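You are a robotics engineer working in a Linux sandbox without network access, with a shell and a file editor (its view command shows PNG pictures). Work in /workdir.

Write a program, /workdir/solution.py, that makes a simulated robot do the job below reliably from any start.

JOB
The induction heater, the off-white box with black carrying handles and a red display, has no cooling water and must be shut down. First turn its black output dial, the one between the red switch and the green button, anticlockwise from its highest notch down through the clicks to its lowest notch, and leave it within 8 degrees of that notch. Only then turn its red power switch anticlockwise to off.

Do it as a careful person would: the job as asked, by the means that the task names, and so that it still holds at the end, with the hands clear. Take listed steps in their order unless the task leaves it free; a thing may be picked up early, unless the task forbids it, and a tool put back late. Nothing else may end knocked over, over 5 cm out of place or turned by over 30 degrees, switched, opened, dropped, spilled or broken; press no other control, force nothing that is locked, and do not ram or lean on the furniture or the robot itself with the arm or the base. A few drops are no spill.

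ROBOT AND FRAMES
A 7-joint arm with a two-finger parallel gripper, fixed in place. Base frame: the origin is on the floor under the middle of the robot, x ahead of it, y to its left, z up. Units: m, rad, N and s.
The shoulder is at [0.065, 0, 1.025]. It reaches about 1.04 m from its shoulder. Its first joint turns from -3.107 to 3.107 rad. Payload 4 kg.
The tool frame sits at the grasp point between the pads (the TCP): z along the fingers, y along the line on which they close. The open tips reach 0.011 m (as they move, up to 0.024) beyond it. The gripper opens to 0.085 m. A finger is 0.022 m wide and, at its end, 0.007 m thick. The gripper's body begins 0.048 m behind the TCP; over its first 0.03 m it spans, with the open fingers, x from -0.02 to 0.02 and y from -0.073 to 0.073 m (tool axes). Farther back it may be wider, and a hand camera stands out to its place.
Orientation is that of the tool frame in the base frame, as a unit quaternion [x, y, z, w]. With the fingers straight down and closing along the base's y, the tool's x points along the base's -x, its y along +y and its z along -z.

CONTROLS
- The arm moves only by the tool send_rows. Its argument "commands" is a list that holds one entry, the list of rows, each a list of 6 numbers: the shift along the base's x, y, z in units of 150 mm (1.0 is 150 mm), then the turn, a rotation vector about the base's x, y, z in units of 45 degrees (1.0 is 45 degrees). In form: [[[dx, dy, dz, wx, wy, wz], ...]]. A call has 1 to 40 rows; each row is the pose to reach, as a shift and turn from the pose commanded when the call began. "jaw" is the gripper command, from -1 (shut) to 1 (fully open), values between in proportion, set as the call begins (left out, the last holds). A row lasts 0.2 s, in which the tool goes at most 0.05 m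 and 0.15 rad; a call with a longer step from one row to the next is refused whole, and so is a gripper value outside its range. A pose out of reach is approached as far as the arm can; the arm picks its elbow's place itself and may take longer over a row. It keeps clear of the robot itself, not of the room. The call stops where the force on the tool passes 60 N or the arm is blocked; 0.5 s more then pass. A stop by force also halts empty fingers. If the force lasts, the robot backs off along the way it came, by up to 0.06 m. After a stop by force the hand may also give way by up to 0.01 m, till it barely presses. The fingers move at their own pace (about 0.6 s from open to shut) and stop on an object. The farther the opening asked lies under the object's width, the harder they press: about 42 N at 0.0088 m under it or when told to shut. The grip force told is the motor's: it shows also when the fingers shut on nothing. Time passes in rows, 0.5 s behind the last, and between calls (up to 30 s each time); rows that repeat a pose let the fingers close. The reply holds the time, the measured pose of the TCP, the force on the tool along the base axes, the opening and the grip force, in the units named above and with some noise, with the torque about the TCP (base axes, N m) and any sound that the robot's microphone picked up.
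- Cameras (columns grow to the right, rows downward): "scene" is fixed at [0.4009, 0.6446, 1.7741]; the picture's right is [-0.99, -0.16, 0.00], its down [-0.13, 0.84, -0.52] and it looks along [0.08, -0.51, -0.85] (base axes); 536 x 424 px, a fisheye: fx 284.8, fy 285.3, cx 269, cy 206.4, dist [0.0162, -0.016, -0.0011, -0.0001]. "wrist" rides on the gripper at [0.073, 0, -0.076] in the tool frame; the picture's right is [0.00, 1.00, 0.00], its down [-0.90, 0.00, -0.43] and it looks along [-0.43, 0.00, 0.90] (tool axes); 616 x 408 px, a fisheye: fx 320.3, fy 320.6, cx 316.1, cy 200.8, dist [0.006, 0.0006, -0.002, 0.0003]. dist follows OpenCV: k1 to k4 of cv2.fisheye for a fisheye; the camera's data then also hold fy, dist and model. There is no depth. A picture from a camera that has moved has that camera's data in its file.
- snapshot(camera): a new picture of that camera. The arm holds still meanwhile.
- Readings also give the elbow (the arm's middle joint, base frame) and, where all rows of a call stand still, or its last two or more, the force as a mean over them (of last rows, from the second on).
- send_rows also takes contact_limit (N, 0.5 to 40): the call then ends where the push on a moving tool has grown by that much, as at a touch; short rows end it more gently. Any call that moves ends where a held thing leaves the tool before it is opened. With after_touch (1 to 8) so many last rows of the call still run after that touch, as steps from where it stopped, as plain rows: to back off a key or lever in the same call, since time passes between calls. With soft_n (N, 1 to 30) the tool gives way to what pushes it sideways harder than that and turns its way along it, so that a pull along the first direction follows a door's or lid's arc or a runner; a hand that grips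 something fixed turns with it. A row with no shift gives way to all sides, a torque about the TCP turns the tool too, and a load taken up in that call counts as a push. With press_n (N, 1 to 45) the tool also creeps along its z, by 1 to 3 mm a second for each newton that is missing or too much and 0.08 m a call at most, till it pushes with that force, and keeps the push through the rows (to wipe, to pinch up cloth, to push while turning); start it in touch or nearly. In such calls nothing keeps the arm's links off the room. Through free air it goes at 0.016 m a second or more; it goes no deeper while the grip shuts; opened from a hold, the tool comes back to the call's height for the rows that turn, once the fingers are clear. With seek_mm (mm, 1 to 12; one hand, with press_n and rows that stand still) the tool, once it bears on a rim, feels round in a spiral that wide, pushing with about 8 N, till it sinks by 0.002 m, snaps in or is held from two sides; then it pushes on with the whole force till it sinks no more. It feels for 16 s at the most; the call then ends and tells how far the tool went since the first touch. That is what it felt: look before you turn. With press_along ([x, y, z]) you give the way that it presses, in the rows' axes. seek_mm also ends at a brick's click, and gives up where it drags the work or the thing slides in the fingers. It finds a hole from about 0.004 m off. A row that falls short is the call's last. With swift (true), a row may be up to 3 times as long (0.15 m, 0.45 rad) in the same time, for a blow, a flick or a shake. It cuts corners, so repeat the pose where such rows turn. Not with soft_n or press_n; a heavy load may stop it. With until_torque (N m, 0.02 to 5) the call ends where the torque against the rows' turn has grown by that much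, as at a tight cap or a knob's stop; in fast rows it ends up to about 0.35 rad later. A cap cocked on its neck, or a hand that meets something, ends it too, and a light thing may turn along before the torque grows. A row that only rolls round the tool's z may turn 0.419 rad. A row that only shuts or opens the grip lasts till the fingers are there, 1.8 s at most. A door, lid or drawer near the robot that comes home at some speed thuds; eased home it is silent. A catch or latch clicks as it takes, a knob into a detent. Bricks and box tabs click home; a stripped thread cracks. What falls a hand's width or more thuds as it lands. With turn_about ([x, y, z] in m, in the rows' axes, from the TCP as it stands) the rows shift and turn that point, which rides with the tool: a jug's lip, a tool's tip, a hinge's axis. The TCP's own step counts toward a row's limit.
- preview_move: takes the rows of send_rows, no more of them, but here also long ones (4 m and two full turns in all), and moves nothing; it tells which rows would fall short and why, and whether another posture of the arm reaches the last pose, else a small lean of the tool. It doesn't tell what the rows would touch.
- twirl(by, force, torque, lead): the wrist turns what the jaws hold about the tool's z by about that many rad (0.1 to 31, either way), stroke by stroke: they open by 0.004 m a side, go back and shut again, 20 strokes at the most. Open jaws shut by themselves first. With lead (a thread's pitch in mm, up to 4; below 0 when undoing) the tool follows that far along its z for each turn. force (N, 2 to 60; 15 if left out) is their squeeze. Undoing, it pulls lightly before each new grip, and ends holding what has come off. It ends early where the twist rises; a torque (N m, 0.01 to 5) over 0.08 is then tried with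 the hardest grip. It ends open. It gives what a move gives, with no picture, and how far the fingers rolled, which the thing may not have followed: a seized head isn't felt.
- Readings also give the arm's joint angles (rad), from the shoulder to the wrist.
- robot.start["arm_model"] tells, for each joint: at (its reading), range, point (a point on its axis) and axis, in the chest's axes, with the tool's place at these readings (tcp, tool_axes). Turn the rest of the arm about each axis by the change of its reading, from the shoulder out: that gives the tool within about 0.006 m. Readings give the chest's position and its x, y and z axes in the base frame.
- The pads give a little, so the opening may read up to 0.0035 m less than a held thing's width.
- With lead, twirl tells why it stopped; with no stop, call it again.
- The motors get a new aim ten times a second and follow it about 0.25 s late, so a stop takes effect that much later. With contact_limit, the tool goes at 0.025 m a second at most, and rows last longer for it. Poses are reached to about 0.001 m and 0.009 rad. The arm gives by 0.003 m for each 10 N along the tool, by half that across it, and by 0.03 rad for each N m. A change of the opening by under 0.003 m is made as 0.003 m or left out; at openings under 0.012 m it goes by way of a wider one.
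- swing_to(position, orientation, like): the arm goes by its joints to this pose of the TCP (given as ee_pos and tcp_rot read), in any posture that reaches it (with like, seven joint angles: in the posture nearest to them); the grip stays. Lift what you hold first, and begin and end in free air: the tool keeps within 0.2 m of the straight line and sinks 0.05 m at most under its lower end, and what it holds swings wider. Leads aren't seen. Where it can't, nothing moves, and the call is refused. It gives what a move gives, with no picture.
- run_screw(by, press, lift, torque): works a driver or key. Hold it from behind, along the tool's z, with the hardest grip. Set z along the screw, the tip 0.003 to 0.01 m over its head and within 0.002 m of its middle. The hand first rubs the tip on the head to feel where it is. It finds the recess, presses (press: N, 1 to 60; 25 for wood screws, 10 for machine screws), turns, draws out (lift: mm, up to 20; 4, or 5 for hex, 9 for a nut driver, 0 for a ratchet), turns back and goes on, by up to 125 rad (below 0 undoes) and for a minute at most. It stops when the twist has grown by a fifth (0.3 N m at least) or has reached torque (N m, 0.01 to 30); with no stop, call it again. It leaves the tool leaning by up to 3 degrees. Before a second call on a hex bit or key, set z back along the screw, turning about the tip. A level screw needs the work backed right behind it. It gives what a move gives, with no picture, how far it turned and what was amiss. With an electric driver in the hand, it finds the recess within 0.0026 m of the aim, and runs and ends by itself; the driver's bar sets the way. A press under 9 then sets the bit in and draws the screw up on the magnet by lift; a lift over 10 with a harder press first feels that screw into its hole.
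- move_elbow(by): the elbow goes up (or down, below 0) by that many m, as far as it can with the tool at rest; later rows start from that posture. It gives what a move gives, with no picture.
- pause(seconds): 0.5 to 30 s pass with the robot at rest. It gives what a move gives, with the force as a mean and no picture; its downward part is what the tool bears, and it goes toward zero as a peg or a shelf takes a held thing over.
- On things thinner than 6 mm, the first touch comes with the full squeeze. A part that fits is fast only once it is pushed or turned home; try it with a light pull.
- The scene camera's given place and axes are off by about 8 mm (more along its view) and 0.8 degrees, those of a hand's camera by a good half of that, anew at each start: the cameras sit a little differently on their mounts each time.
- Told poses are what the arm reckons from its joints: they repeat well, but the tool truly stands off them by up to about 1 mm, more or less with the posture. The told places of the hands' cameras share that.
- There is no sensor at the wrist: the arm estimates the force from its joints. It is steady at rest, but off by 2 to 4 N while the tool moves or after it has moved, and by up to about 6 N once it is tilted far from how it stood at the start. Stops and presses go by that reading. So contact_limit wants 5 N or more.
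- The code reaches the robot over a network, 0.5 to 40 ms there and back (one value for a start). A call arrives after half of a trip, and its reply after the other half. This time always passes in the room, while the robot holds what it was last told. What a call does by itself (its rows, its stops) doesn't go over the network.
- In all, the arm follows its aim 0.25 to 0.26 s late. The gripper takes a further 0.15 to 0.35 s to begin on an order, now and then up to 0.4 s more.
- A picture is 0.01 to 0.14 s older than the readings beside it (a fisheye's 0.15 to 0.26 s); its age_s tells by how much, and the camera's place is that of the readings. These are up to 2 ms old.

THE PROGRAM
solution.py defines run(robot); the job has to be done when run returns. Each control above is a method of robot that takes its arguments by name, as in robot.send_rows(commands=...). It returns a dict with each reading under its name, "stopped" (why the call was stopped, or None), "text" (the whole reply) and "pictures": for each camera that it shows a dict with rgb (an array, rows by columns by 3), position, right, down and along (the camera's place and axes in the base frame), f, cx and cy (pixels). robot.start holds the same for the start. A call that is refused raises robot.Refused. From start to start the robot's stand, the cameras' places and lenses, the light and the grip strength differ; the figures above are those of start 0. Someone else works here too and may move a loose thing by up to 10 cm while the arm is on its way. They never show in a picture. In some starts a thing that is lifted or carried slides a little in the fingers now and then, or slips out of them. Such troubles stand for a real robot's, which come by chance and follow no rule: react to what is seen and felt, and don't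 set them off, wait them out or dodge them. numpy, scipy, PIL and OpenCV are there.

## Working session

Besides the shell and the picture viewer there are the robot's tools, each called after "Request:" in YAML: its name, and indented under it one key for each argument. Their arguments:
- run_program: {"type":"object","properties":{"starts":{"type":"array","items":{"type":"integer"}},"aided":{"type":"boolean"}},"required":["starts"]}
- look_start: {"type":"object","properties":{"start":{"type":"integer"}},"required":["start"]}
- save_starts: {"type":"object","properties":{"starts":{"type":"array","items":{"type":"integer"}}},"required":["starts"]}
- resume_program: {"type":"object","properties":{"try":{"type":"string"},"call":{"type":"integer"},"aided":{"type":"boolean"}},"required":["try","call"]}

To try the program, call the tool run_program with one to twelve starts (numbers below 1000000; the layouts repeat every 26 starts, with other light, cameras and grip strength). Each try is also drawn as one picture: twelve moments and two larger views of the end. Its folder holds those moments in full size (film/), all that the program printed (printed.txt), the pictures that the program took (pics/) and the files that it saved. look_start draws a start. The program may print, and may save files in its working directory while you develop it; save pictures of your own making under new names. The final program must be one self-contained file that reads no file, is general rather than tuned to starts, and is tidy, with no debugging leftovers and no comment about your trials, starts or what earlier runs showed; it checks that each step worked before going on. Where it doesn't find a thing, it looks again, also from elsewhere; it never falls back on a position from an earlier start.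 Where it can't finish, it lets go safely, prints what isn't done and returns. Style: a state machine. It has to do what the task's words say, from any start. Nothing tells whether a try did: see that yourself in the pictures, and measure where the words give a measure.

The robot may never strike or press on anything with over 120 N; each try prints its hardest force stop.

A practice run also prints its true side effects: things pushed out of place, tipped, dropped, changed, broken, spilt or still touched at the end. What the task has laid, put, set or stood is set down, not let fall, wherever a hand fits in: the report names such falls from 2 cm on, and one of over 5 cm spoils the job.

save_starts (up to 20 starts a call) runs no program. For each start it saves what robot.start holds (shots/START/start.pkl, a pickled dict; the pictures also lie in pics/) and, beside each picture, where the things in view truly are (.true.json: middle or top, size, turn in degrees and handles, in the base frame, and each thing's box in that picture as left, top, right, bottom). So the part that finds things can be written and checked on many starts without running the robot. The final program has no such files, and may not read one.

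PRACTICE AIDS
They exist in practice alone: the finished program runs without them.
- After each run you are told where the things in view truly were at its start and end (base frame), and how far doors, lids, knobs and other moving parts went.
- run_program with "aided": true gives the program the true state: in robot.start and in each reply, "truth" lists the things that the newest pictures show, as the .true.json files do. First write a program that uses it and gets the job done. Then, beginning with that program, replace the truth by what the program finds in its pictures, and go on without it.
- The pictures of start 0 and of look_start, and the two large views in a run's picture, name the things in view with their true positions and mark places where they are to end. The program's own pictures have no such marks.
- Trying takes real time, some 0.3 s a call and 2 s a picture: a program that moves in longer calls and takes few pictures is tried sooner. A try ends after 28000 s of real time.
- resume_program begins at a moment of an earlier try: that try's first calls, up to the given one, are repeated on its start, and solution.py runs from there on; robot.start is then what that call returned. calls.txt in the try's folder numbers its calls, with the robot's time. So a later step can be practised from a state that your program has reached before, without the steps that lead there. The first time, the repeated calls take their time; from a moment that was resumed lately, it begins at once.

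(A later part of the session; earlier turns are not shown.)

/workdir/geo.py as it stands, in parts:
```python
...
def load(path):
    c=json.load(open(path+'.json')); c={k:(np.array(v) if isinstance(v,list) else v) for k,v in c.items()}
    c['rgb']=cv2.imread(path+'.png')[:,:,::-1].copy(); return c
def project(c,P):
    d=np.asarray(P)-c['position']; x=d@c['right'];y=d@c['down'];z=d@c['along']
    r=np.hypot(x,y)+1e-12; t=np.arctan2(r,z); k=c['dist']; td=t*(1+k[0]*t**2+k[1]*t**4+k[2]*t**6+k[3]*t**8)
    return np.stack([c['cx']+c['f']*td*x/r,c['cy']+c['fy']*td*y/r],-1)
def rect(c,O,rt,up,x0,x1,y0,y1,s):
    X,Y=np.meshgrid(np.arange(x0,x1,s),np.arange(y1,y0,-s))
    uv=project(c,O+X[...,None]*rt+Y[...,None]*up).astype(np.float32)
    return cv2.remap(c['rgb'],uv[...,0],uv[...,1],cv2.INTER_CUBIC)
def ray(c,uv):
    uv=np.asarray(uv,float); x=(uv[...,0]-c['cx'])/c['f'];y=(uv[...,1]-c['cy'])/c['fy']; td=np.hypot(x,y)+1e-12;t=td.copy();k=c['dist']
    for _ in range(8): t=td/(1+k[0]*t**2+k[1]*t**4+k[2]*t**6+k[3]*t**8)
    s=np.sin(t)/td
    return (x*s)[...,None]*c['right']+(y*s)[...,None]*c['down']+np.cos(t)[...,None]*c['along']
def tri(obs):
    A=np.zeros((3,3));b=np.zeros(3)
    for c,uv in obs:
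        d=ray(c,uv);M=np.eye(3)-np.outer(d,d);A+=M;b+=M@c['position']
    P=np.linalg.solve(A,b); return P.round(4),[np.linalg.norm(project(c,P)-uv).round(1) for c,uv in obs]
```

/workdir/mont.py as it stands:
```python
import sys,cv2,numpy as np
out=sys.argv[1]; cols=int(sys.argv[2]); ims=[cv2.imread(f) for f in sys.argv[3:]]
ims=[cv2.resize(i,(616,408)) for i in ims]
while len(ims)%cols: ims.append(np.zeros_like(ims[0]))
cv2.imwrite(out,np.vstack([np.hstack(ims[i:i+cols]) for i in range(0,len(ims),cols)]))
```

```bash
cd /workdir; cat > solution.py <<'E'
import numpy as np, pickle
from scipy.spatial.transform import Rotation as Rot
np.set_printoptions(precision=4,suppress=True,linewidth=200)
def run(robot):
    st={'r':robot.start}
    T=robot.start['truth']
    dial=[t for t in T if 'dial' in t['name']][0]
    P=np.array(dial['pivot']); n=np.array(dial['axis']); up=np.array([0,0,1.]); rt=np.cross(n,up)
    R0=np.column_stack([up,rt,n])
    m=robot.start['arm_model']; chest=np.array(robot.start['chest position'])
    def fk(q):
        p=np.array(m['tcp']); R=np.array(m['tool_axes']).T
        for i in reversed(range(7)):
            r=Rot.from_rotvec(np.array(m['axis'][i])*(q[i]-m['at'][i])).as_matrix(); o=np.array(m['point'][i])
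            p=o+r@(p-o); R=r@R
        return p+chest,R
    def show(tag):
        r=st['r']; print(tag,r['clock'],r['ee_pos'],'F',r['force'],'T',r['ft_torque'],'w',r['width'],r['grasp_force'],r['joint angles'],r['stopped'],[ (k,r[k]) for k in r if 'sound' in k or 'hear' in k])
    def move(p,R,tag='',step=0.035,hold=2,**kw):
        r=st['r']; p0=np.array(r['ee_pos']); Ra=Rot.from_quat(r['tcp_rot']).as_matrix()
        d=p-p0; w=Rot.from_matrix(R@Ra.T).as_rotvec()
        k=int(max(np.linalg.norm(d)/step,np.linalg.norm(w)/0.12))+1
        rows=[list(np.r_[d*(i/k)/0.15,w*(i/k)/(np.pi/4)]) for i in range(1,k+1)]
        rows+=[rows[-1]]*hold
        st['r']=robot.send_rows(commands=[rows],**kw); show(tag)
    shots=[]
    def snap():
        r=robot.snapshot(camera='wrist'); shots.append(r); return r
    e=np.array(robot.start['ee_pos']); a0=np.arctan2(e[1],e[0]-0.06)
    a=round(a0/(np.pi/4)); goal=int(np.sign(P[1]))
    while True:
        q=[a*np.pi/4,-0.2,0,2.4,0,-0.55,0]; p,R=fk(q)
        st['r']=robot.swing_to(position=list(p),orientation=list(Rot.from_matrix(R).as_quat()),like=q); show('swing'); print(st['r']['text'])
        robot.pause(seconds=0.5); snap()
        if a==goal: break
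        a+=int(np.sign(goal-a))
    def view(x,y,d,roll=0,pitch=0,yaw=0):
        R=Rot.from_rotvec(up*np.radians(yaw)).as_matrix()@Rot.from_rotvec(rt*np.radians(pitch)).as_matrix()@R0@Rot.from_rotvec([0,0,np.radians(roll)]).as_matrix()
        move(P+x*rt+y*up-d*n,R,'view'); snap()
    view(-.04,0,.2)
    view(-.02,-.01,.09)
    view(-.02,0,.08,roll=45)
    view(-.02,-.01,.08,pitch=20)
    view(-.02,0,.08,roll=-45)
    view(-.01,.02,.08,roll=-90)
    view(-.05,0,.08,yaw=-25)
    def roll(a): return R0@Rot.from_rotvec([0,0,np.radians(a)]).as_matrix()
    def turn(deg,**kw):
        st['r']=robot.send_rows(commands=[[list(np.r_[0,0,0,n*deg/45*f]) for f in (.5,1,1,1)]],**kw)
        R=Rot.from_quat(st['r']['tcp_rot']).as_matrix(); r=st['r']
        print('roll %.1f'%np.degrees(np.arctan2(R[:,0]@rt,R[:,0]@up)),'tq',np.array(r['ft_torque'])@n,r['force'],r['width'],r['stopped'],[l for l in r['text'].split('\n') if 'lick' in l or 'ound' in l],[t['now'] for t in r.get('truth',[])])
    for C,a0,tot,op in((P,35,128,0.046),(P-0.056*rt,45,96,0.03)):
        move(C-0.06*n,roll(a0),'pre',jaw=op/0.0425-1)
        move(C-0.06*n,roll(a0),'pre')
        snap()
        move(C-0.018*n,roll(a0),'in',contact_limit=12)
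        st['r']=robot.send_rows(commands=[[[0]*6]*3],jaw=-1); show('shut'); snap()
        for i in range(tot//8): turn(-8)
        print(st['r']['text'])
        snap()
        st['r']=robot.send_rows(commands=[[[0]*6]*3],jaw=op/0.0425-1); show('open')
        move(C-0.07*n,Rot.from_quat(st['r']['tcp_rot']).as_matrix(),'out')
        view(-.02,-.01,.08,pitch=20)
    view(-.04,0,.2)
    pickle.dump(shots,open('shots.pkl','wb'))
E
```

```text
(no output)
```

Request:
run_program:
  starts: [0]
  aided: true

```text
start 0: the program ran to its end; ended at 99 s after 72 calls; force stops 0; side effects: none; picture: runs/005_start0/film.png
truly, at the start (base frame, m): induction heater output dial middle [0.572, 0.637, 1.123], turned to 120.0 degrees (shut 0.0, open 120.0); induction heater power switch middle [0.516, 0.637, 1.123], turned to 90.0 degrees (shut 0.0, open 90.0)
truly, at the end (base frame, m): induction heater output dial middle [0.572, 0.637, 1.123], turned to 0.0 degrees (shut 0.0, open 120.0); induction heater power switch middle [0.516, 0.637, 1.123], turned to 0.0 degrees (shut 0.0, open 90.0); induction heater start button middle [0.628, 0.644, 1.123], slid to -0.0 (shut 0.0, open 0.004); induction heater air switch middle [0.684, 0.637, 1.123], turned to 0.0 degrees (shut 0.0, open 90.0)
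truly, parts that move: induction heater output dial turns from 0 (shut) to 120 (open) degrees: 120 at the start, -0 to 120 on the way, 0 at the end; induction heater power switch turns from 0 (shut) to 90 (open) degrees: 90 at the start, -0 to 90 on the way, 0 at the end; induction heater start button slides from 0 (shut) to 4 (open) mm: -0 at the start, -0 to -0 on the way, -0 at the end; induction heater air switch turns from 0 (shut) to 90 (open) degrees: 0 at the start, 0 to 0 on the way, 0 at the end
0.777, -0.07, 1.489, 1.23, -1.119, -1.573] None []
pre 71.1 [0.5161, 0.5894, 1.1224] F [-1.7, 1.1, -1.5] T [0.08, -0.19, -0.05] w 0.0304 0.0 [0.506, 0.777, -0.07, 1.489, 1.23, -1.121, -1.573] None []
in 73.8 [0.5162, 0.6266, 1.1233] F [-3.6, -7.1, 0.1] T [0.03, -0.08, 0.19] w 0.0308 0.3 [0.557, 0.817, -0.089, 1.408, 1.203, -1.054, -1.585] None []
shut 75.3 [0.5165, 0.6262, 1.1232] F [-3.7, -7.7, -0.4] T [0.34, -0.17, 0.59] w 0.0268 41.5 [0.555, 0.819, -0.089, 1.407, 1.204, -1.058, -1.581] None []
roll 36.8 tq -0.04 [-6.2, -10.1, -0.4] 0.0268 None [] [0.0, 82.1, -0.0, 0.0]
roll 29.0 tq 0.08 [-6.1, -8.1, -0.8] 0.0268 None [] [0.0, 74.1, -0.0, 0.0]
roll 21.1 tq -0.05 [-5.0, -9.3, -0.1] 0.0268 None [] [0.0, 66.2, -0.0, 0.0]
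roll 13.0 tq -0.22 [-4.3, -9.2, -0.5] 0.0268 None [] [0.0, 58.2, -0.0, 0.0]
roll 5.0 tq -0.3 [-3.8, -8.4, 0.2] 0.0268 None [] [0.0, 50.1, -0.0, 0.0]
roll -3.2 tq 0.14 [-5.5, -10.5, -1.7] 0.0268 None [] [0.0, 41.9, -0.0, 0.0]
roll -11.0 tq -0.21 [-2.9, -9.7, -0.6] 0.0268 None [] [0.0, 34.1, -0.0, 0.0]
roll -19.2 tq -0.29 [-3.7, -9.1, -0.8] 0.0268 None [] [0.0, 25.8, -0.0, 0.0]
roll -27.4 tq 0.04 [-3.7, -9.5, -0.5] 0.0268 None [] [0.0, 17.7, -0.0, 0.0]
roll -35.1 tq -0.36 [-5.4, -10.9, -0.7] 0.0268 None [] [0.0, 9.9, -0.0, 0.0]
roll -43.3 tq -0.15 [-6.4, -11.1, -2.0] 0.0268 None ['heard: click'] [0.0, 1.6, -0.0, 0.0]
roll -49.4 tq 0.82 [-3.3, -9.6, -1.3] 0.0276 None [] [0.0, -0.0, -0.0, 0.0]
clock: 91.4
ee_pos: [0.5161, 0.6263, 1.1229]
tcp_rot: [0.244, 0.662, 0.664, -0.246]
force: [-3.3, -9.6, -1.3]
mean force: [-3.61, -9.65, -1.21]
ft_torque: [-0.09, 0.82, 0.36]
width: 0.0276
grasp_force: 41.8
joint angles: [0.682, 0.817, 0.14, 1.412, 1.117, -1.176, 0.007]
elbow: [0.3022, 0.1899, 1.3121]
joints allow a turn about the tool's z of: [3.142, -4.712]
chest position: [-0.0001, -0.0006, 1.0249]
chest axes: [[1.0, 0.0, 0.0001], [0.0, 1.0, 0.0004], [-0.0001, -0.0004, 1.0]]
open 93.5 [0.5161, 0.6262, 1.1229] F [-2.0, 1.1, -2.0] T [0.11, -0.09, -0.06] w 0.0304 0.1 [0.682, 0.815, 0.14, 1.412, 1.119, -1.176, 0.007] None []
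out 94.8 [0.5151, 0.5834, 1.1244] F [-1.1, 1.8, -1.7] T [0.04, 0.0, 0.15] w 0.0304 0.1 [0.625, 0.771, 0.145, 1.511, 1.145, -1.251, 0.07] None []
view 97.4 [0.5525, 0.5688, 1.1123] F [0.0, 2.0, -2.4] T [0.2, 0.0, 0.31] w 0.0304 0.0 [0.456, 1.031, -0.103, 1.395, 1.023, -1.475, -0.574] None []
view 99.2 [0.532, 0.449, 1.1233] F [0.2, 1.7, -1.7] T [0.17, -0.02, 0.27] w 0.0304 0.2 [0.333, 0.695, 0.073, 1.669, 1.339, -1.405, -0.768] None []
```

```bash
cd /workdir; grep -v -E "^(clock|ee_pos|tcp_rot|force|ft_t|width|grasp|joint ang|chest|mean)" runs/005_start0/printed.txt | cut -c1-220; ls runs/005_start0/pics/*wrist.png; python3 mont.py pics/m.png 4 $(ls runs/005_start0/pics/*wrist.png | tail -n +2 | head -16)
```

```text
swing 7.8 [0.058, 0.4782, 1.2279] F [0.0, 2.9, -1.8] T [0.14, -0.05, 0.3] w 0.0852 0.1 [1.543, -0.204, -0.021, 2.398, 0.019, -0.541, -0.023] None []
elbow: [0.0632, -0.0859, 1.4371]
swing 11.5 [0.3979, 0.3388, 1.2277] F [-1.7, 0.7, -0.1] T [-0.25, -0.24, 0.02] w 0.0852 0.0 [0.81, -0.202, 0.021, 2.403, -0.012, -0.552, 0.012] None []
elbow: [0.0061, -0.0651, 1.4371]
view 15.3 [0.5314, 0.4497, 1.1223] F [-1.5, 2.4, -1.7] T [0.07, 0.07, 0.03] w 0.0852 0.1 [0.497, 0.717, 0.333, 1.667, 1.251, -1.553, -0.808] None []
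view 17.1 [0.5526, 0.5587, 1.1135] F [-1.4, 1.1, -1.1] T [-0.06, -0.17, 0.1] w 0.0852 0.0 [0.627, 0.829, 0.283, 1.44, 1.14, -1.361, -0.892] None []
view 19.5 [0.5524, 0.5693, 1.1227] F [-1.0, 1.3, -2.4] T [0.17, -0.12, 0.23] w 0.0852 0.0 [0.583, 0.819, 0.178, 1.407, 1.189, -1.285, -1.682] None []
view 22.1 [0.5516, 0.5689, 1.1138] F [-1.0, 1.8, -0.5] T [0.02, -0.15, 0.29] w 0.0852 0.0 [0.618, 1.021, 0.185, 1.419, 0.845, -1.616, -0.677] None []
view 24.6 [0.5518, 0.5693, 1.123] F [-0.5, 2.0, -1.7] T [0.04, -0.07, 0.33] w 0.0852 0.1 [0.752, 0.85, 0.492, 1.415, 1.049, -1.438, -0.194] None []
view 27.0 [0.5621, 0.5685, 1.1424] F [-1.8, 1.2, -0.4] T [-0.07, -0.14, 0.07] w 0.0852 0.1 [0.801, 0.866, 0.621, 1.367, 0.998, -1.489, 0.503] None []
view 30.8 [0.5219, 0.5693, 1.1236] F [0.3, 1.1, -1.6] T [0.04, -0.13, 0.2] w 0.0852 0.1 [0.869, 0.616, 0.227, 1.855, 0.534, -1.019, -0.445] None []
pre 33.2 [0.5722, 0.589, 1.1229] F [-2.9, 1.1, -2.4] T [0.07, -0.12, -0.05] w 0.0464 0.0 [0.534, 0.866, 0.07, 1.288, 1.246, -1.194, -1.555] None []
pre 34.3 [0.5721, 0.589, 1.1228] F [-2.9, 1.1, -2.4] T [0.06, -0.12, -0.06] w 0.0464 0.1 [0.534, 0.866, 0.07, 1.29, 1.246, -1.192, -1.553] None []
in 37.0 [0.5722, 0.6284, 1.1223] F [-4.8, -5.0, -1.6] T [0.1, -0.18, -0.02] w 0.0468 1.5 [0.583, 0.911, 0.058, 1.192, 1.237, -1.126, -1.583] None []
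shut 38.9 [0.5726, 0.6262, 1.1237] F [-4.4, -8.3, -0.2] T [0.3, -0.22, 0.33] w 0.0272 42.2 [0.578, 0.911, 0.058, 1.189, 1.244, -1.134, -1.587] None []
roll 27.1 tq 0.06 [-4.3, -8.2, -0.6] 0.0272 None [] [112.6, 90.0, -0.0, 0.0]
roll 19.0 tq -0.11 [-4.2, -8.5, -0.6] 0.0272 None [] [104.8, 90.0, -0.0, 0.0]
roll 11.0 tq -0.14 [-4.4, -8.7, 0.8] 0.0272 None [] [97.0, 90.0, -0.0, 0.0]
roll 2.7 tq 0.0 [-6.1, -9.1, -0.7] 0.0272 None [] [89.1, 90.0, -0.0, 0.0]
roll -5.4 tq -0.06 [-4.3, -7.7, -1.9] 0.0268 None [] [81.5, 90.0, -0.0, 0.0]
roll -13.1 tq -0.12 [-5.0, -11.0, -0.1] 0.0268 None [] [74.0, 90.0, -0.0, 0.0]
roll -21.3 tq -0.35 [-4.4, -11.8, 0.0] 0.0268 None [] [66.4, 90.0, -0.0, 0.0]
roll -28.9 tq 0.06 [-7.0, -10.1, -1.5] 0.0268 None ['heard: click'] [59.2, 90.0, -0.0, 0.0]
roll -37.1 tq -0.18 [-5.8, -8.9, 0.7] 0.0268 None [] [51.7, 90.0, -0.0, 0.0]
roll -45.0 tq -0.3 [-8.1, -10.7, -1.0] 0.0268 None [] [44.4, 90.0, -0.0, 0.0]
roll -53.0 tq 0.14 [-8.0, -12.1, -1.0] 0.0264 None [] [36.6, 90.0, -0.0, 0.0]
roll -61.2 tq -0.01 [-8.7, -12.9, -2.3] 0.0264 None [] [28.5, 90.0, -0.0, 0.0]
roll -69.0 tq -0.05 [-4.7, -10.9, -0.9] 0.0264 None [] [20.7, 90.0, -0.0, 0.0]
roll -77.2 tq -0.39 [-6.8, -11.4, -1.1] 0.0264 None [] [12.6, 90.0, -0.0, 0.0]
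roll -85.1 tq -0.35 [-6.7, -11.2, -1.5] 0.0264 None [] [4.7, 90.0, -0.0, 0.0]
roll -91.4 tq 0.91 [-5.8, -10.4, 0.4] 0.0268 None ['heard: click'] [-0.0, 90.0, -0.0, 0.0]
elbow: [0.3178, 0.216, 1.2769]
joints allow a turn about the tool's z of: [3.665, -3.84]
heard: click
open 62.4 [0.572, 0.6263, 1.1229] F [-0.4, 0.5, -1.3] T [0.11, -0.06, 0.12] w 0.0464 0.1 [0.716, 0.92, 0.337, 1.206, 1.087, -1.264, 0.56] None []
out 63.7 [0.5717, 0.5841, 1.1233] F [-0.6, 1.3, -2.1] T [0.21, -0.15, 0.1] w 0.0464 0.0 [0.67, 0.874, 0.346, 1.311, 1.112, -1.335, 0.635] None []
view 67.4 [0.5522, 0.568, 1.1132] F [-2.2, 1.0, -2.1] T [0.3, 0.09, 0.17] w 0.0464 0.0 [0.483, 1.028, -0.049, 1.395, 0.991, -1.508, -0.599] None []
pre 70.0 [0.5161, 0.5894, 1.1226] F [-1.7, 1.1, -1.5] T [0.09, -0.19, -0.05] w 0.0304 0.0 [0.506, 0.777, -0.07, 1.489, 1.23, -1.119, -1.573] None []
pre 71.1 [0.5161, 0.5894, 1.1224] F [-1.7, 1.1, -1.5] T [0.08, -0.19, -0.05] w 0.0304 0.0 [0.506, 0.777, -0.07, 1.489, 1.23, -1.121, -1.573] None []
in 73.8 [0.5162, 0.6266, 1.1233] F [-3.6, -7.1, 0.1] T [0.03, -0.08, 0.19] w 0.0308 0.3 [0.557, 0.817, -0.089, 1.408, 1.203, -1.054, -1.585] None []
shut 75.3 [0.5165, 0.6262, 1.1232] F [-3.7, -7.7, -0.4] T [0.34, -0.17, 0.59] w 0.0268 41.5 [0.555, 0.819, -0.089, 1.407, 1.204, -1.058, -1.581] None []
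roll 36.8 tq -0.04 [-6.2, -10.1, -0.4] 0.0268 None [] [0.0, 82.1, -0.0, 0.0]
roll 29.0 tq 0.08 [-6.1, -8.1, -0.8] 0.0268 None [] [0.0, 74.1, -0.0, 0.0]
roll 21.1 tq -0.05 [-5.0, -9.3, -0.1] 0.0268 None [] [0.0, 66.2, -0.0, 0.0]
roll 13.0 tq -0.22 [-4.3, -9.2, -0.5] 0.0268 None [] [0.0, 58.2, -0.0, 0.0]
roll 5.0 tq -0.3 [-3.8, -8.4, 0.2] 0.0268 None [] [0.0, 50.1, -0.0, 0.0]
roll -3.2 tq 0.14 [-5.5, -10.5, -1.7] 0.0268 None [] [0.0, 41.9, -0.0, 0.0]
roll -11.0 tq -0.21 [-2.9, -9.7, -0.6] 0.0268 None [] [0.0, 34.1, -0.0, 0.0]
roll -19.2 tq -0.29 [-3.7, -9.1, -0.8] 0.0268 None [] [0.0, 25.8, -0.0, 0.0]
roll -27.4 tq 0.04 [-3.7, -9.5, -0.5] 0.0268 None [] [0.0, 17.7, -0.0, 0.0]
roll -35.1 tq -0.36 [-5.4, -10.9, -0.7] 0.0268 None [] [0.0, 9.9, -0.0, 0.0]
roll -43.3 tq -0.15 [-6.4, -11.1, -2.0] 0.0268 None ['heard: click'] [0.0, 1.6, -0.0, 0.0]
roll -49.4 tq 0.82 [-3.3, -9.6, -1.3] 0.0276 None [] [0.0, -0.0, -0.0, 0.0]
elbow: [0.3022, 0.1899, 1.3121]
joints allow a turn about the tool's z of: [3.142, -4.712]
open 93.5 [0.5161, 0.6262, 1.1229] F [-2.0, 1.1, -2.0] T [0.11, -0.09, -0.06] w 0.0304 0.1 [0.682, 0.815, 0.14, 1.412, 1.119, -1.176, 0.007] None []
out 94.8 [0.5151, 0.5834, 1.1244] F [-1.1, 1.8, -1.7] T [0.04, 0.0, 0.15] w 0.0304 0.1 [0.625, 0.771, 0.145, 1.511, 1.145, -1.251, 0.07] None []
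view 97.4 [0.5525, 0.5688, 1.1123] F [0.0, 2.0, -2.4] T [0.2, 0.0, 0.31] w 0.0304 0.0 [0.456, 1.031, -0.103, 1.395, 1.023, -1.475, -0.574] None []
view 99.2 [0.532, 0.449, 1.1233] F [0.2, 1.7, -1.7] T [0.17, -0.02, 0.27] w 0.0304 0.2 [0.333, 0.695, 0.073, 1.669, 1.339, -1.405, -0.768] None []
runs/005_start0/pics/000_wrist.png
runs/005_start0/pics/004_wrist.png
runs/005_start0/pics/007_wrist.png
runs/005_start0/pics/010_wrist.png
runs/005_start0/pics/012_wrist.png
runs/005_start0/pics/014_wrist.png
runs/005_start0/pics/017_wrist.png
runs/005_start0/pics/019_wrist.png
runs/005_start0/pics/021_wrist.png
runs/005_start0/pics/024_wrist.png
runs/005_start0/pics/027_wrist.png
runs/005_start0/pics/031_wrist.png
runs/005_start0/pics/052_wrist.png
runs/005_start0/pics/057_wrist.png
runs/005_start0/pics/060_wrist.png
runs/005_start0/pics/064_wrist.png
runs/005_start0/pics/080_wrist.png
runs/005_start0/pics/085_wrist.png
runs/005_start0/pics/087_wrist.png
```

View /workdir/pics/m.png

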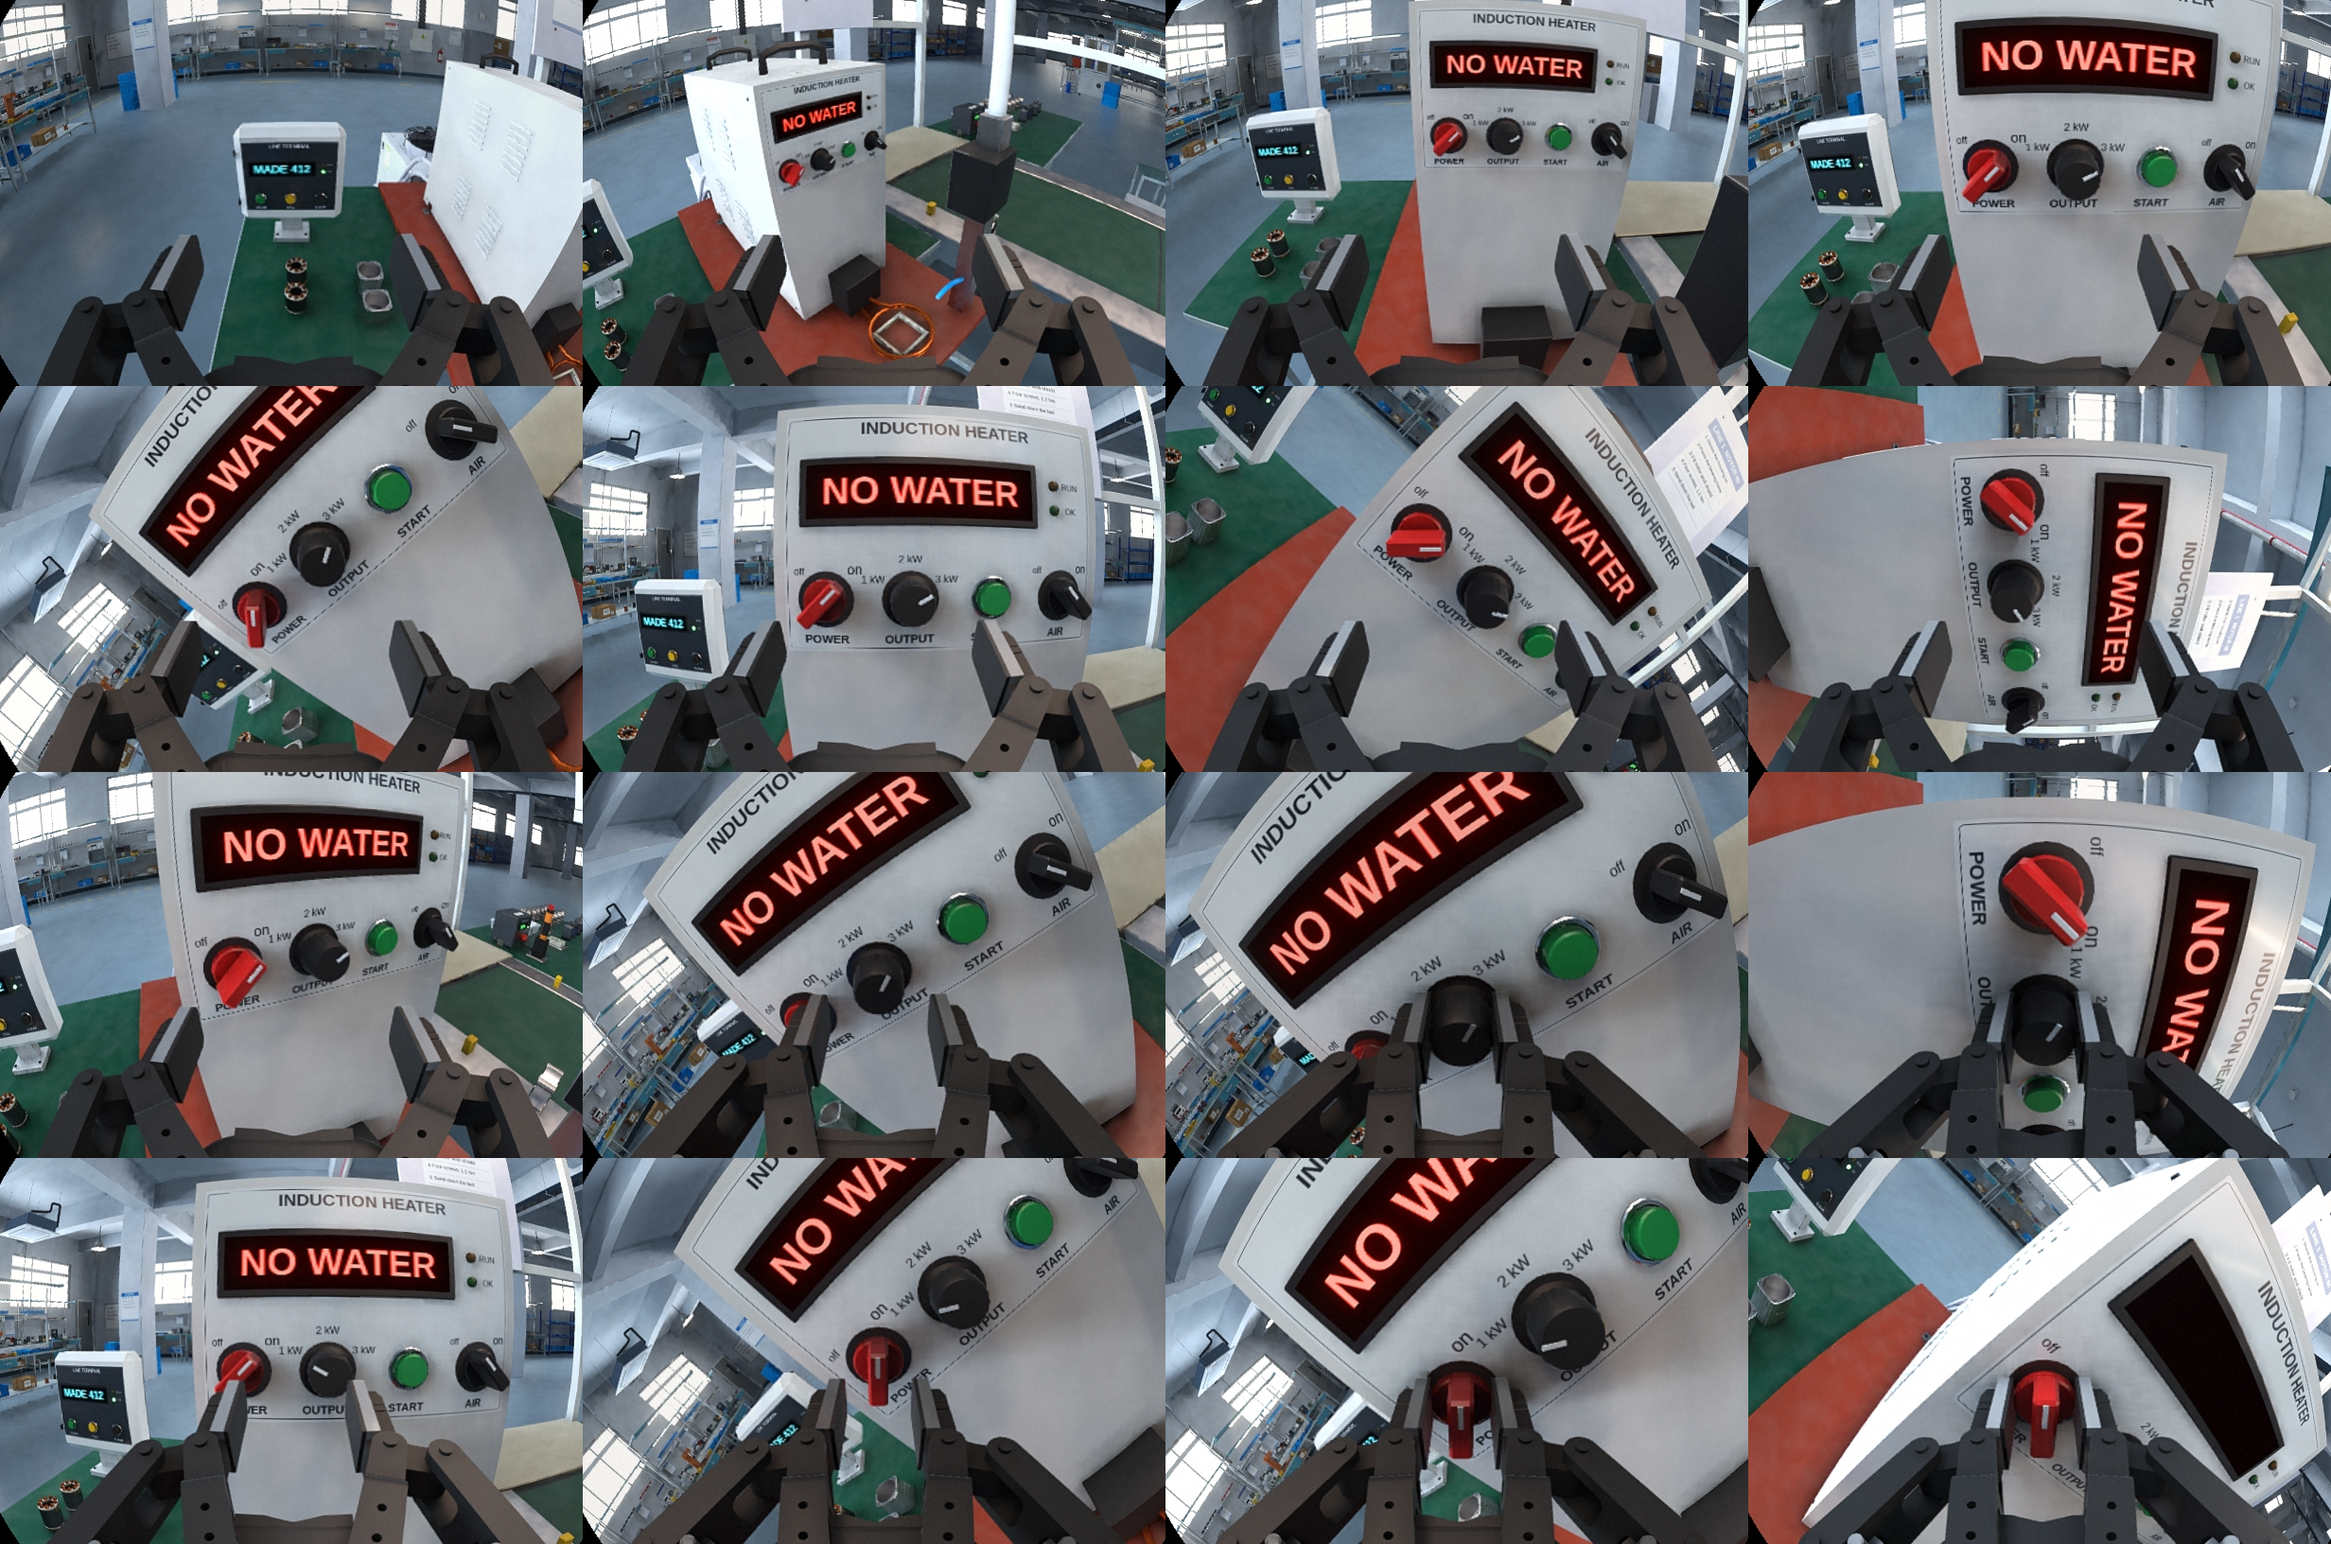

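```bash
cd /workdir; cat > calib.py <<'E'
from geo import *
import sys
from scipy.optimize import least_squares
from scipy.spatial.transform import Rotation as Rot
from scipy.ndimage import map_coordinates, gaussian_filter1d
np.set_printoptions(precision=2,suppress=True,linewidth=200)
sh=pickle.load(open('runs/005_start0/shots.pkl','rb'))
V=[s['pictures']['wrist'] for s in sh[2:9]]+[sh[i]['pictures']['wrist'] for i in (1,12,17)]
O=np.array([.572,.649,1.123]);rt=np.array([1.,0,0]);up=np.array([0,0,1.]);n=np.array([0,1.,0])
def fix(c,m):
    A=np.column_stack([c['right'],c['down'],c['along']]);B=A@Rot.from_rotvec(m[3:6]).as_matrix()
    return dict(c,position=c['position']+A@m[:3],right=B[:,0],down=B[:,1],along=B[:,2],f=c['f']*(1+m[6]),fy=c['fy']*(1+m[6]))
def blobs(c):
    # green cap and text centroid for a first guess
    a=c['rgb'].astype(float); g=(a[...,1]>1.5*a[...,0])&(a[...,1]>1.25*a[...,2])&(a[...,1]>90)
    N,L,S,C=cv2.connectedComponentsWithStats(g.astype(np.uint8)); p=project(c,O+.056*rt-.008*n)
    k=[i for i in range(1,N) if S[i,4]>60]; return C[min(k,key=lambda i:np.linalg.norm(C[i]-p))]
G=[blobs(c) for c in V]
r=least_squares(lambda m:np.r_[np.concatenate([project(fix(c,np.r_[m,0]),O+.056*rt-.007*n)-g for c,g in zip(V,G)]),m[3:]/.008],np.zeros(6))
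m0=np.r_[r.x,0];print(m0*1000,r.fun)
def samples(g):
    x0,x1,y0,y1,r1,r2,r3,hb,hr,sp=g
    P=[];N=[]
    for t in np.linspace(.05,.95,24):
        P+=[(x0+t*(x1-x0),y0,hb),(x0+t*(x1-x0),y1,hb)];N+=[(0,-1),(0,1)]
    for t in np.linspace(.15,.85,10):
        P+=[(x0,y0+t*(y1-y0),hb),(x1,y0+t*(y1-y0),hb)];N+=[(-1,0),(1,0)]
    for x,rr in((-sp,r1),(0,r2),(2*sp,r3)):
        for a in np.arange(32)*np.pi/16: P.append((x+rr*np.cos(a),rr*np.sin(a),hr));N.append((np.cos(a),np.sin(a)))
    return np.array(P),np.array(N)
W=lambda P:O+P[...,0:1]*rt+P[...,1:2]*up-P[...,2:3]*n
g=np.array([-.072,.092,.049,.095,.0185,.019,.0185,.002,.001,.056]);m=m0;d=np.zeros(4)
for w in(.006,.004,.002,.0015):
    P,N=samples(g);obs=[]
    for c in V:
        s=np.arange(-w-.001,w+.001,.0001);Q=P[:,None,:]+s[None,:,None]*np.c_[N,0*N[:,0]][:,None,:]
        uv=project(fix(c,m),W(Q)); I=map_coordinates(c['rgb'][...,1].astype(float),[uv[...,1],uv[...,0]],order=1,cval=np.nan)
        D=gaussian_filter1d(I,5,axis=1,order=1); ok=np.isfinite(D).all(1);D=np.nan_to_num(D);k=D.argmax(1);ok&=(D.max(1)>2)&(k>8)&(k<len(s)-8)
        obs.append((np.where(ok)[0],uv[np.arange(len(k)),k][ok]))
    def res(x,split=False):
        m=x[:7];P,N=samples(x[7:17]);out=[]
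        for c,(i,uv) in zip(V,obs):
            c=fix(c,m);D=ray(c,uv);t=((O-c['position'])@n-P[i,2])/(D@n);H=c['position']+t[:,None]*D-O
            out.append(((H@rt-P[i,0])*N[i,0]+(H@up-P[i,1])*N[i,1])/.0003)
        return out if split else np.concatenate(out)
    r=least_squares(res,np.r_[m,g],loss='cauchy',x_scale=1e-3);m=r.x[:7];g=r.x[7:]
    print(m*1000,g*1000,[(len(o),round(np.median(abs(o))*.3,2)) for o in res(r.x,True)])
pickle.dump(m,open('m0.pkl','wb'))
out=[]
for c in (V[3],V[6],V[5],V[7]):
    im=rect(fix(c,m),O,rt,up,-.09,.14,-.04,.11,.0003)
    for p in samples(g)[0]: cv2.circle(im,(int((p[0]+.09)/.0003),int((.11-p[1])/.0003)),1,(0,255,0),-1)
    out.append(im)
cv2.imwrite('pics/m.png',np.vstack([np.hstack(out[:2]),np.hstack(out[2:])])[:,:,::-1])
E
python3 calib.py
```

```text
[  2.29   0.97 -17.8   -4.82  -3.32   9.8    0.  ] [-0.04  0.33 -0.71 -0.08  0.8  -0.27 -0.1  -0.35  0.39 -0.15 -0.54 -0.51 -0.54  0.83 -0.3   0.18  0.13  0.21  0.76  0.07 -0.6  -0.42  1.22]
[  1.89   1.58 -17.74  -2.5   -1.14   4.69   1.23] [-72.59  90.96  47.79  93.46  18.72  18.74  18.7    0.78  -0.11  55.76] [(159, np.float64(0.14)), (158, np.float64(0.13)), (138, np.float64(0.11)), (159, np.float64(0.17)), (143, np.float64(0.15)), (151, np.float64(0.17)), (154, np.float64(0.19)), (149, np.float64(0.34)), (156, np.float64(0.14)), (160, np.float64(0.3))]
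[  1.9    1.53 -17.77  -2.74  -1.16   4.65   1.07] [-72.61  91.07  47.8   93.49  18.73  18.76  18.72   0.71  -0.11  55.76] [(159, np.float64(0.14)), (154, np.float64(0.11)), (136, np.float64(0.09)), (158, np.float64(0.18)), (139, np.float64(0.11)), (148, np.float64(0.18)), (150, np.float64(0.18)), (146, np.float64(0.29)), (154, np.float64(0.11)), (161, np.float64(0.28))]
[  1.9    1.54 -17.78  -2.72  -1.15   4.64   1.13] [-72.61  91.08  47.79  93.5   18.73  18.75  18.73   0.7   -0.12  55.76] [(158, np.float64(0.18)), (150, np.float64(0.11)), (134, np.float64(0.09)), (157, np.float64(0.19)), (133, np.float64(0.11)), (143, np.float64(0.19)), (146, np.float64(0.18)), (144, np.float64(0.28)), (153, np.float64(0.11)), (159, np.float64(0.29))]
[  1.9    1.54 -17.8   -2.71  -1.18   4.63   1.19] [-72.6   91.07  47.8   93.5   18.73  18.75  18.72   0.71  -0.11  55.76] [(157, np.float64(0.19)), (149, np.float64(0.11)), (134, np.float64(0.09)), (157, np.float64(0.19)), (132, np.float64(0.11)), (141, np.float64(0.19)), (144, np.float64(0.18)), (144, np.float64(0.27)), (152, np.float64(0.11)), (158, np.float64(0.28))]
```

View /workdir/pics/m.png

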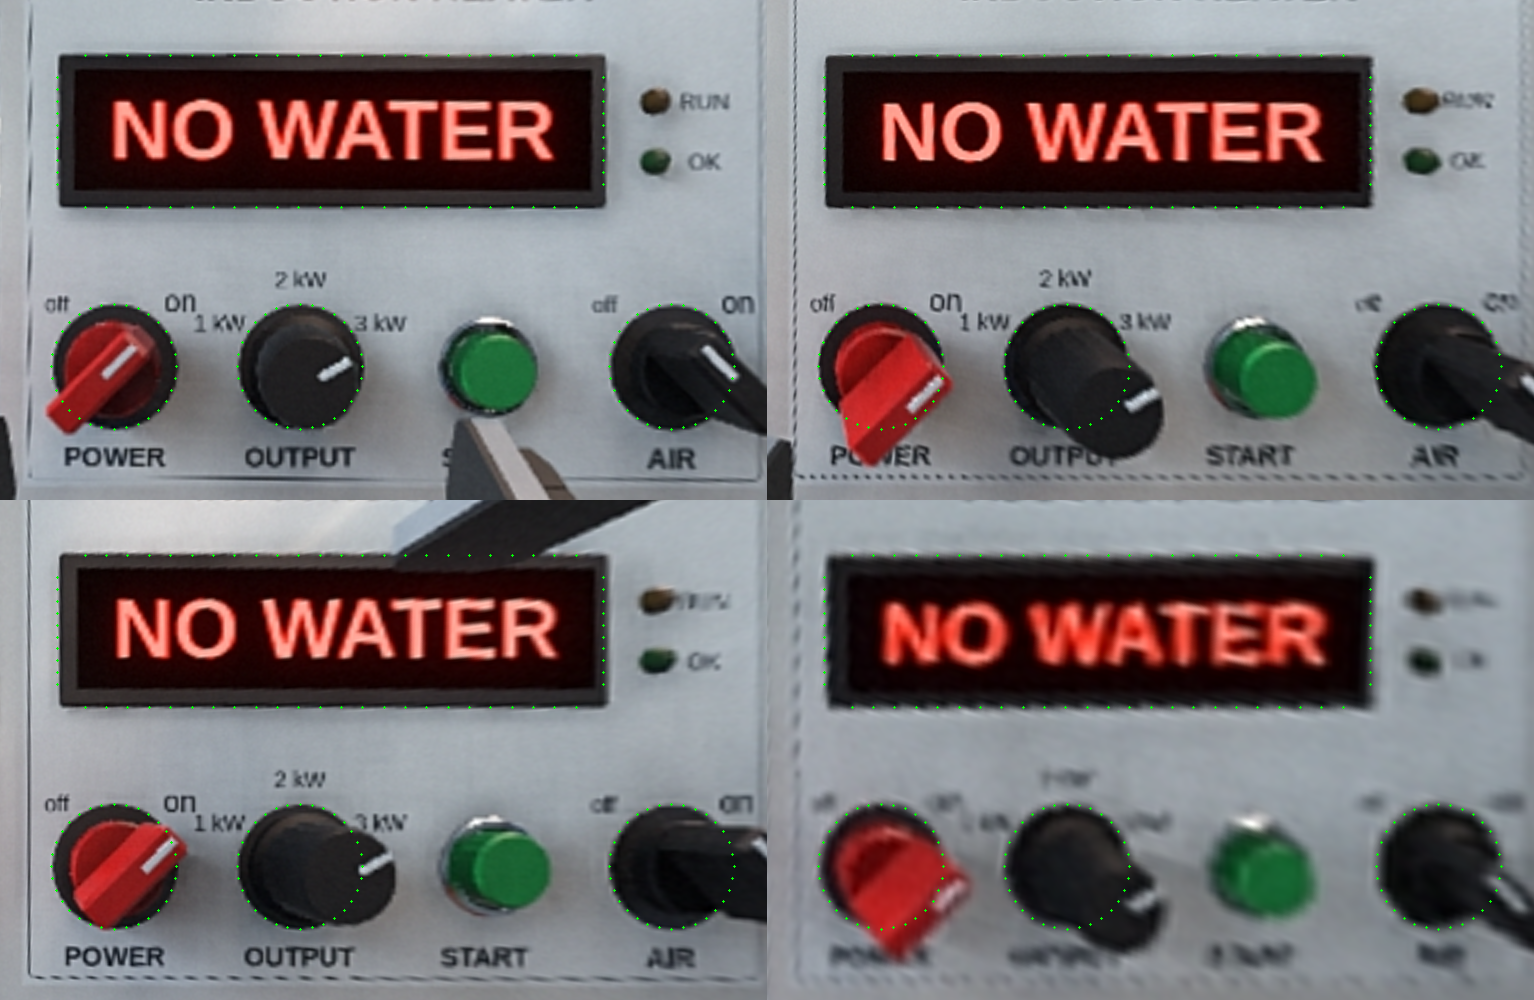

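```bash
cd /workdir; cat > calib2.py <<'E'
from geo import *
from scipy.spatial.transform import Rotation as Rot
sh=pickle.load(open('runs/005_start0/shots.pkl','rb'));m=pickle.load(open('m0.pkl','rb'))
O=np.array([.572,.649,1.123]);rt=np.array([1.,0,0]);up=np.array([0,0,1.]);n=np.array([0,1.,0])
def fix(c,m):
    A=np.column_stack([c['right'],c['down'],c['along']]);B=A@Rot.from_rotvec(m[3:6]).as_matrix()
    return dict(c,position=c['position']+A@m[:3],right=B[:,0],down=B[:,1],along=B[:,2],f=c['f']*(1+m[6]),fy=c['fy']*(1+m[6]))
V=[fix(s['pictures']['wrist'],m) for s in sh]
for name,x,a in(('dial',0,60),('sw',-.056,45)):
    obs=[]
    for c in V[3:9]:
        p=project(c,O+(x+.008*np.sin(np.radians(a)))*rt+.008*np.cos(np.radians(a))*up-.024*n)
        g=c['rgb'][...,2].astype(float); yy,xx=np.mgrid[:408,:616]; k=(np.hypot(xx-p[0],yy-p[1])<9)&(g>140)
        obs.append((c,np.array([xx[k].mean(),yy[k].mean()])))
    P,e=tri(obs);print(name,(P-O)*1000,e)
out=[]
for c in (V[8],V[11],V[14],V[7]):
    p=project(c,O-.056*rt-.01*n); x0,y0=int(p[0])-60,max(0,int(p[1])-60)
    im=cv2.resize(c['rgb'][y0:y0+120,x0:x0+120],None,fx=4,fy=4,interpolation=cv2.INTER_CUBIC)
    for h,col in((.004,(0,255,0)),(.008,(255,255,0)),(.012,(0,255,255))):
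        for a in np.arange(40)*np.pi/20:
            q=project(c,O+(-.056+.014*np.cos(a))*rt+.014*np.sin(a)*up-h*n); cv2.circle(im,(int((q[0]-x0+.5)*4),int((q[1]-y0+.5)*4)),1,col,-1)
    out.append(im)
r2=[cv2.resize(rect(c,O-.024*n,rt,up,-.056-.024,-.056+.024,-.024,.024,.0001),(480,480)) for c in (V[5],V[11],V[14],V[16])]
cv2.imwrite('pics/m.png',np.vstack([np.hstack(out),np.hstack(r2)])[:,:,::-1])
E
python3 calib2.py
```

```text
dial [  6.5 -24.6   3.8] [np.float64(0.4), np.float64(0.4), np.float64(0.2), np.float64(0.4), np.float64(0.9), np.float64(0.7)]
sw [-49.9 -25.5   5.8] [np.float64(0.5), np.float64(0.9), np.float64(0.3), np.float64(0.9), np.float64(0.6), np.float64(0.4)]
```

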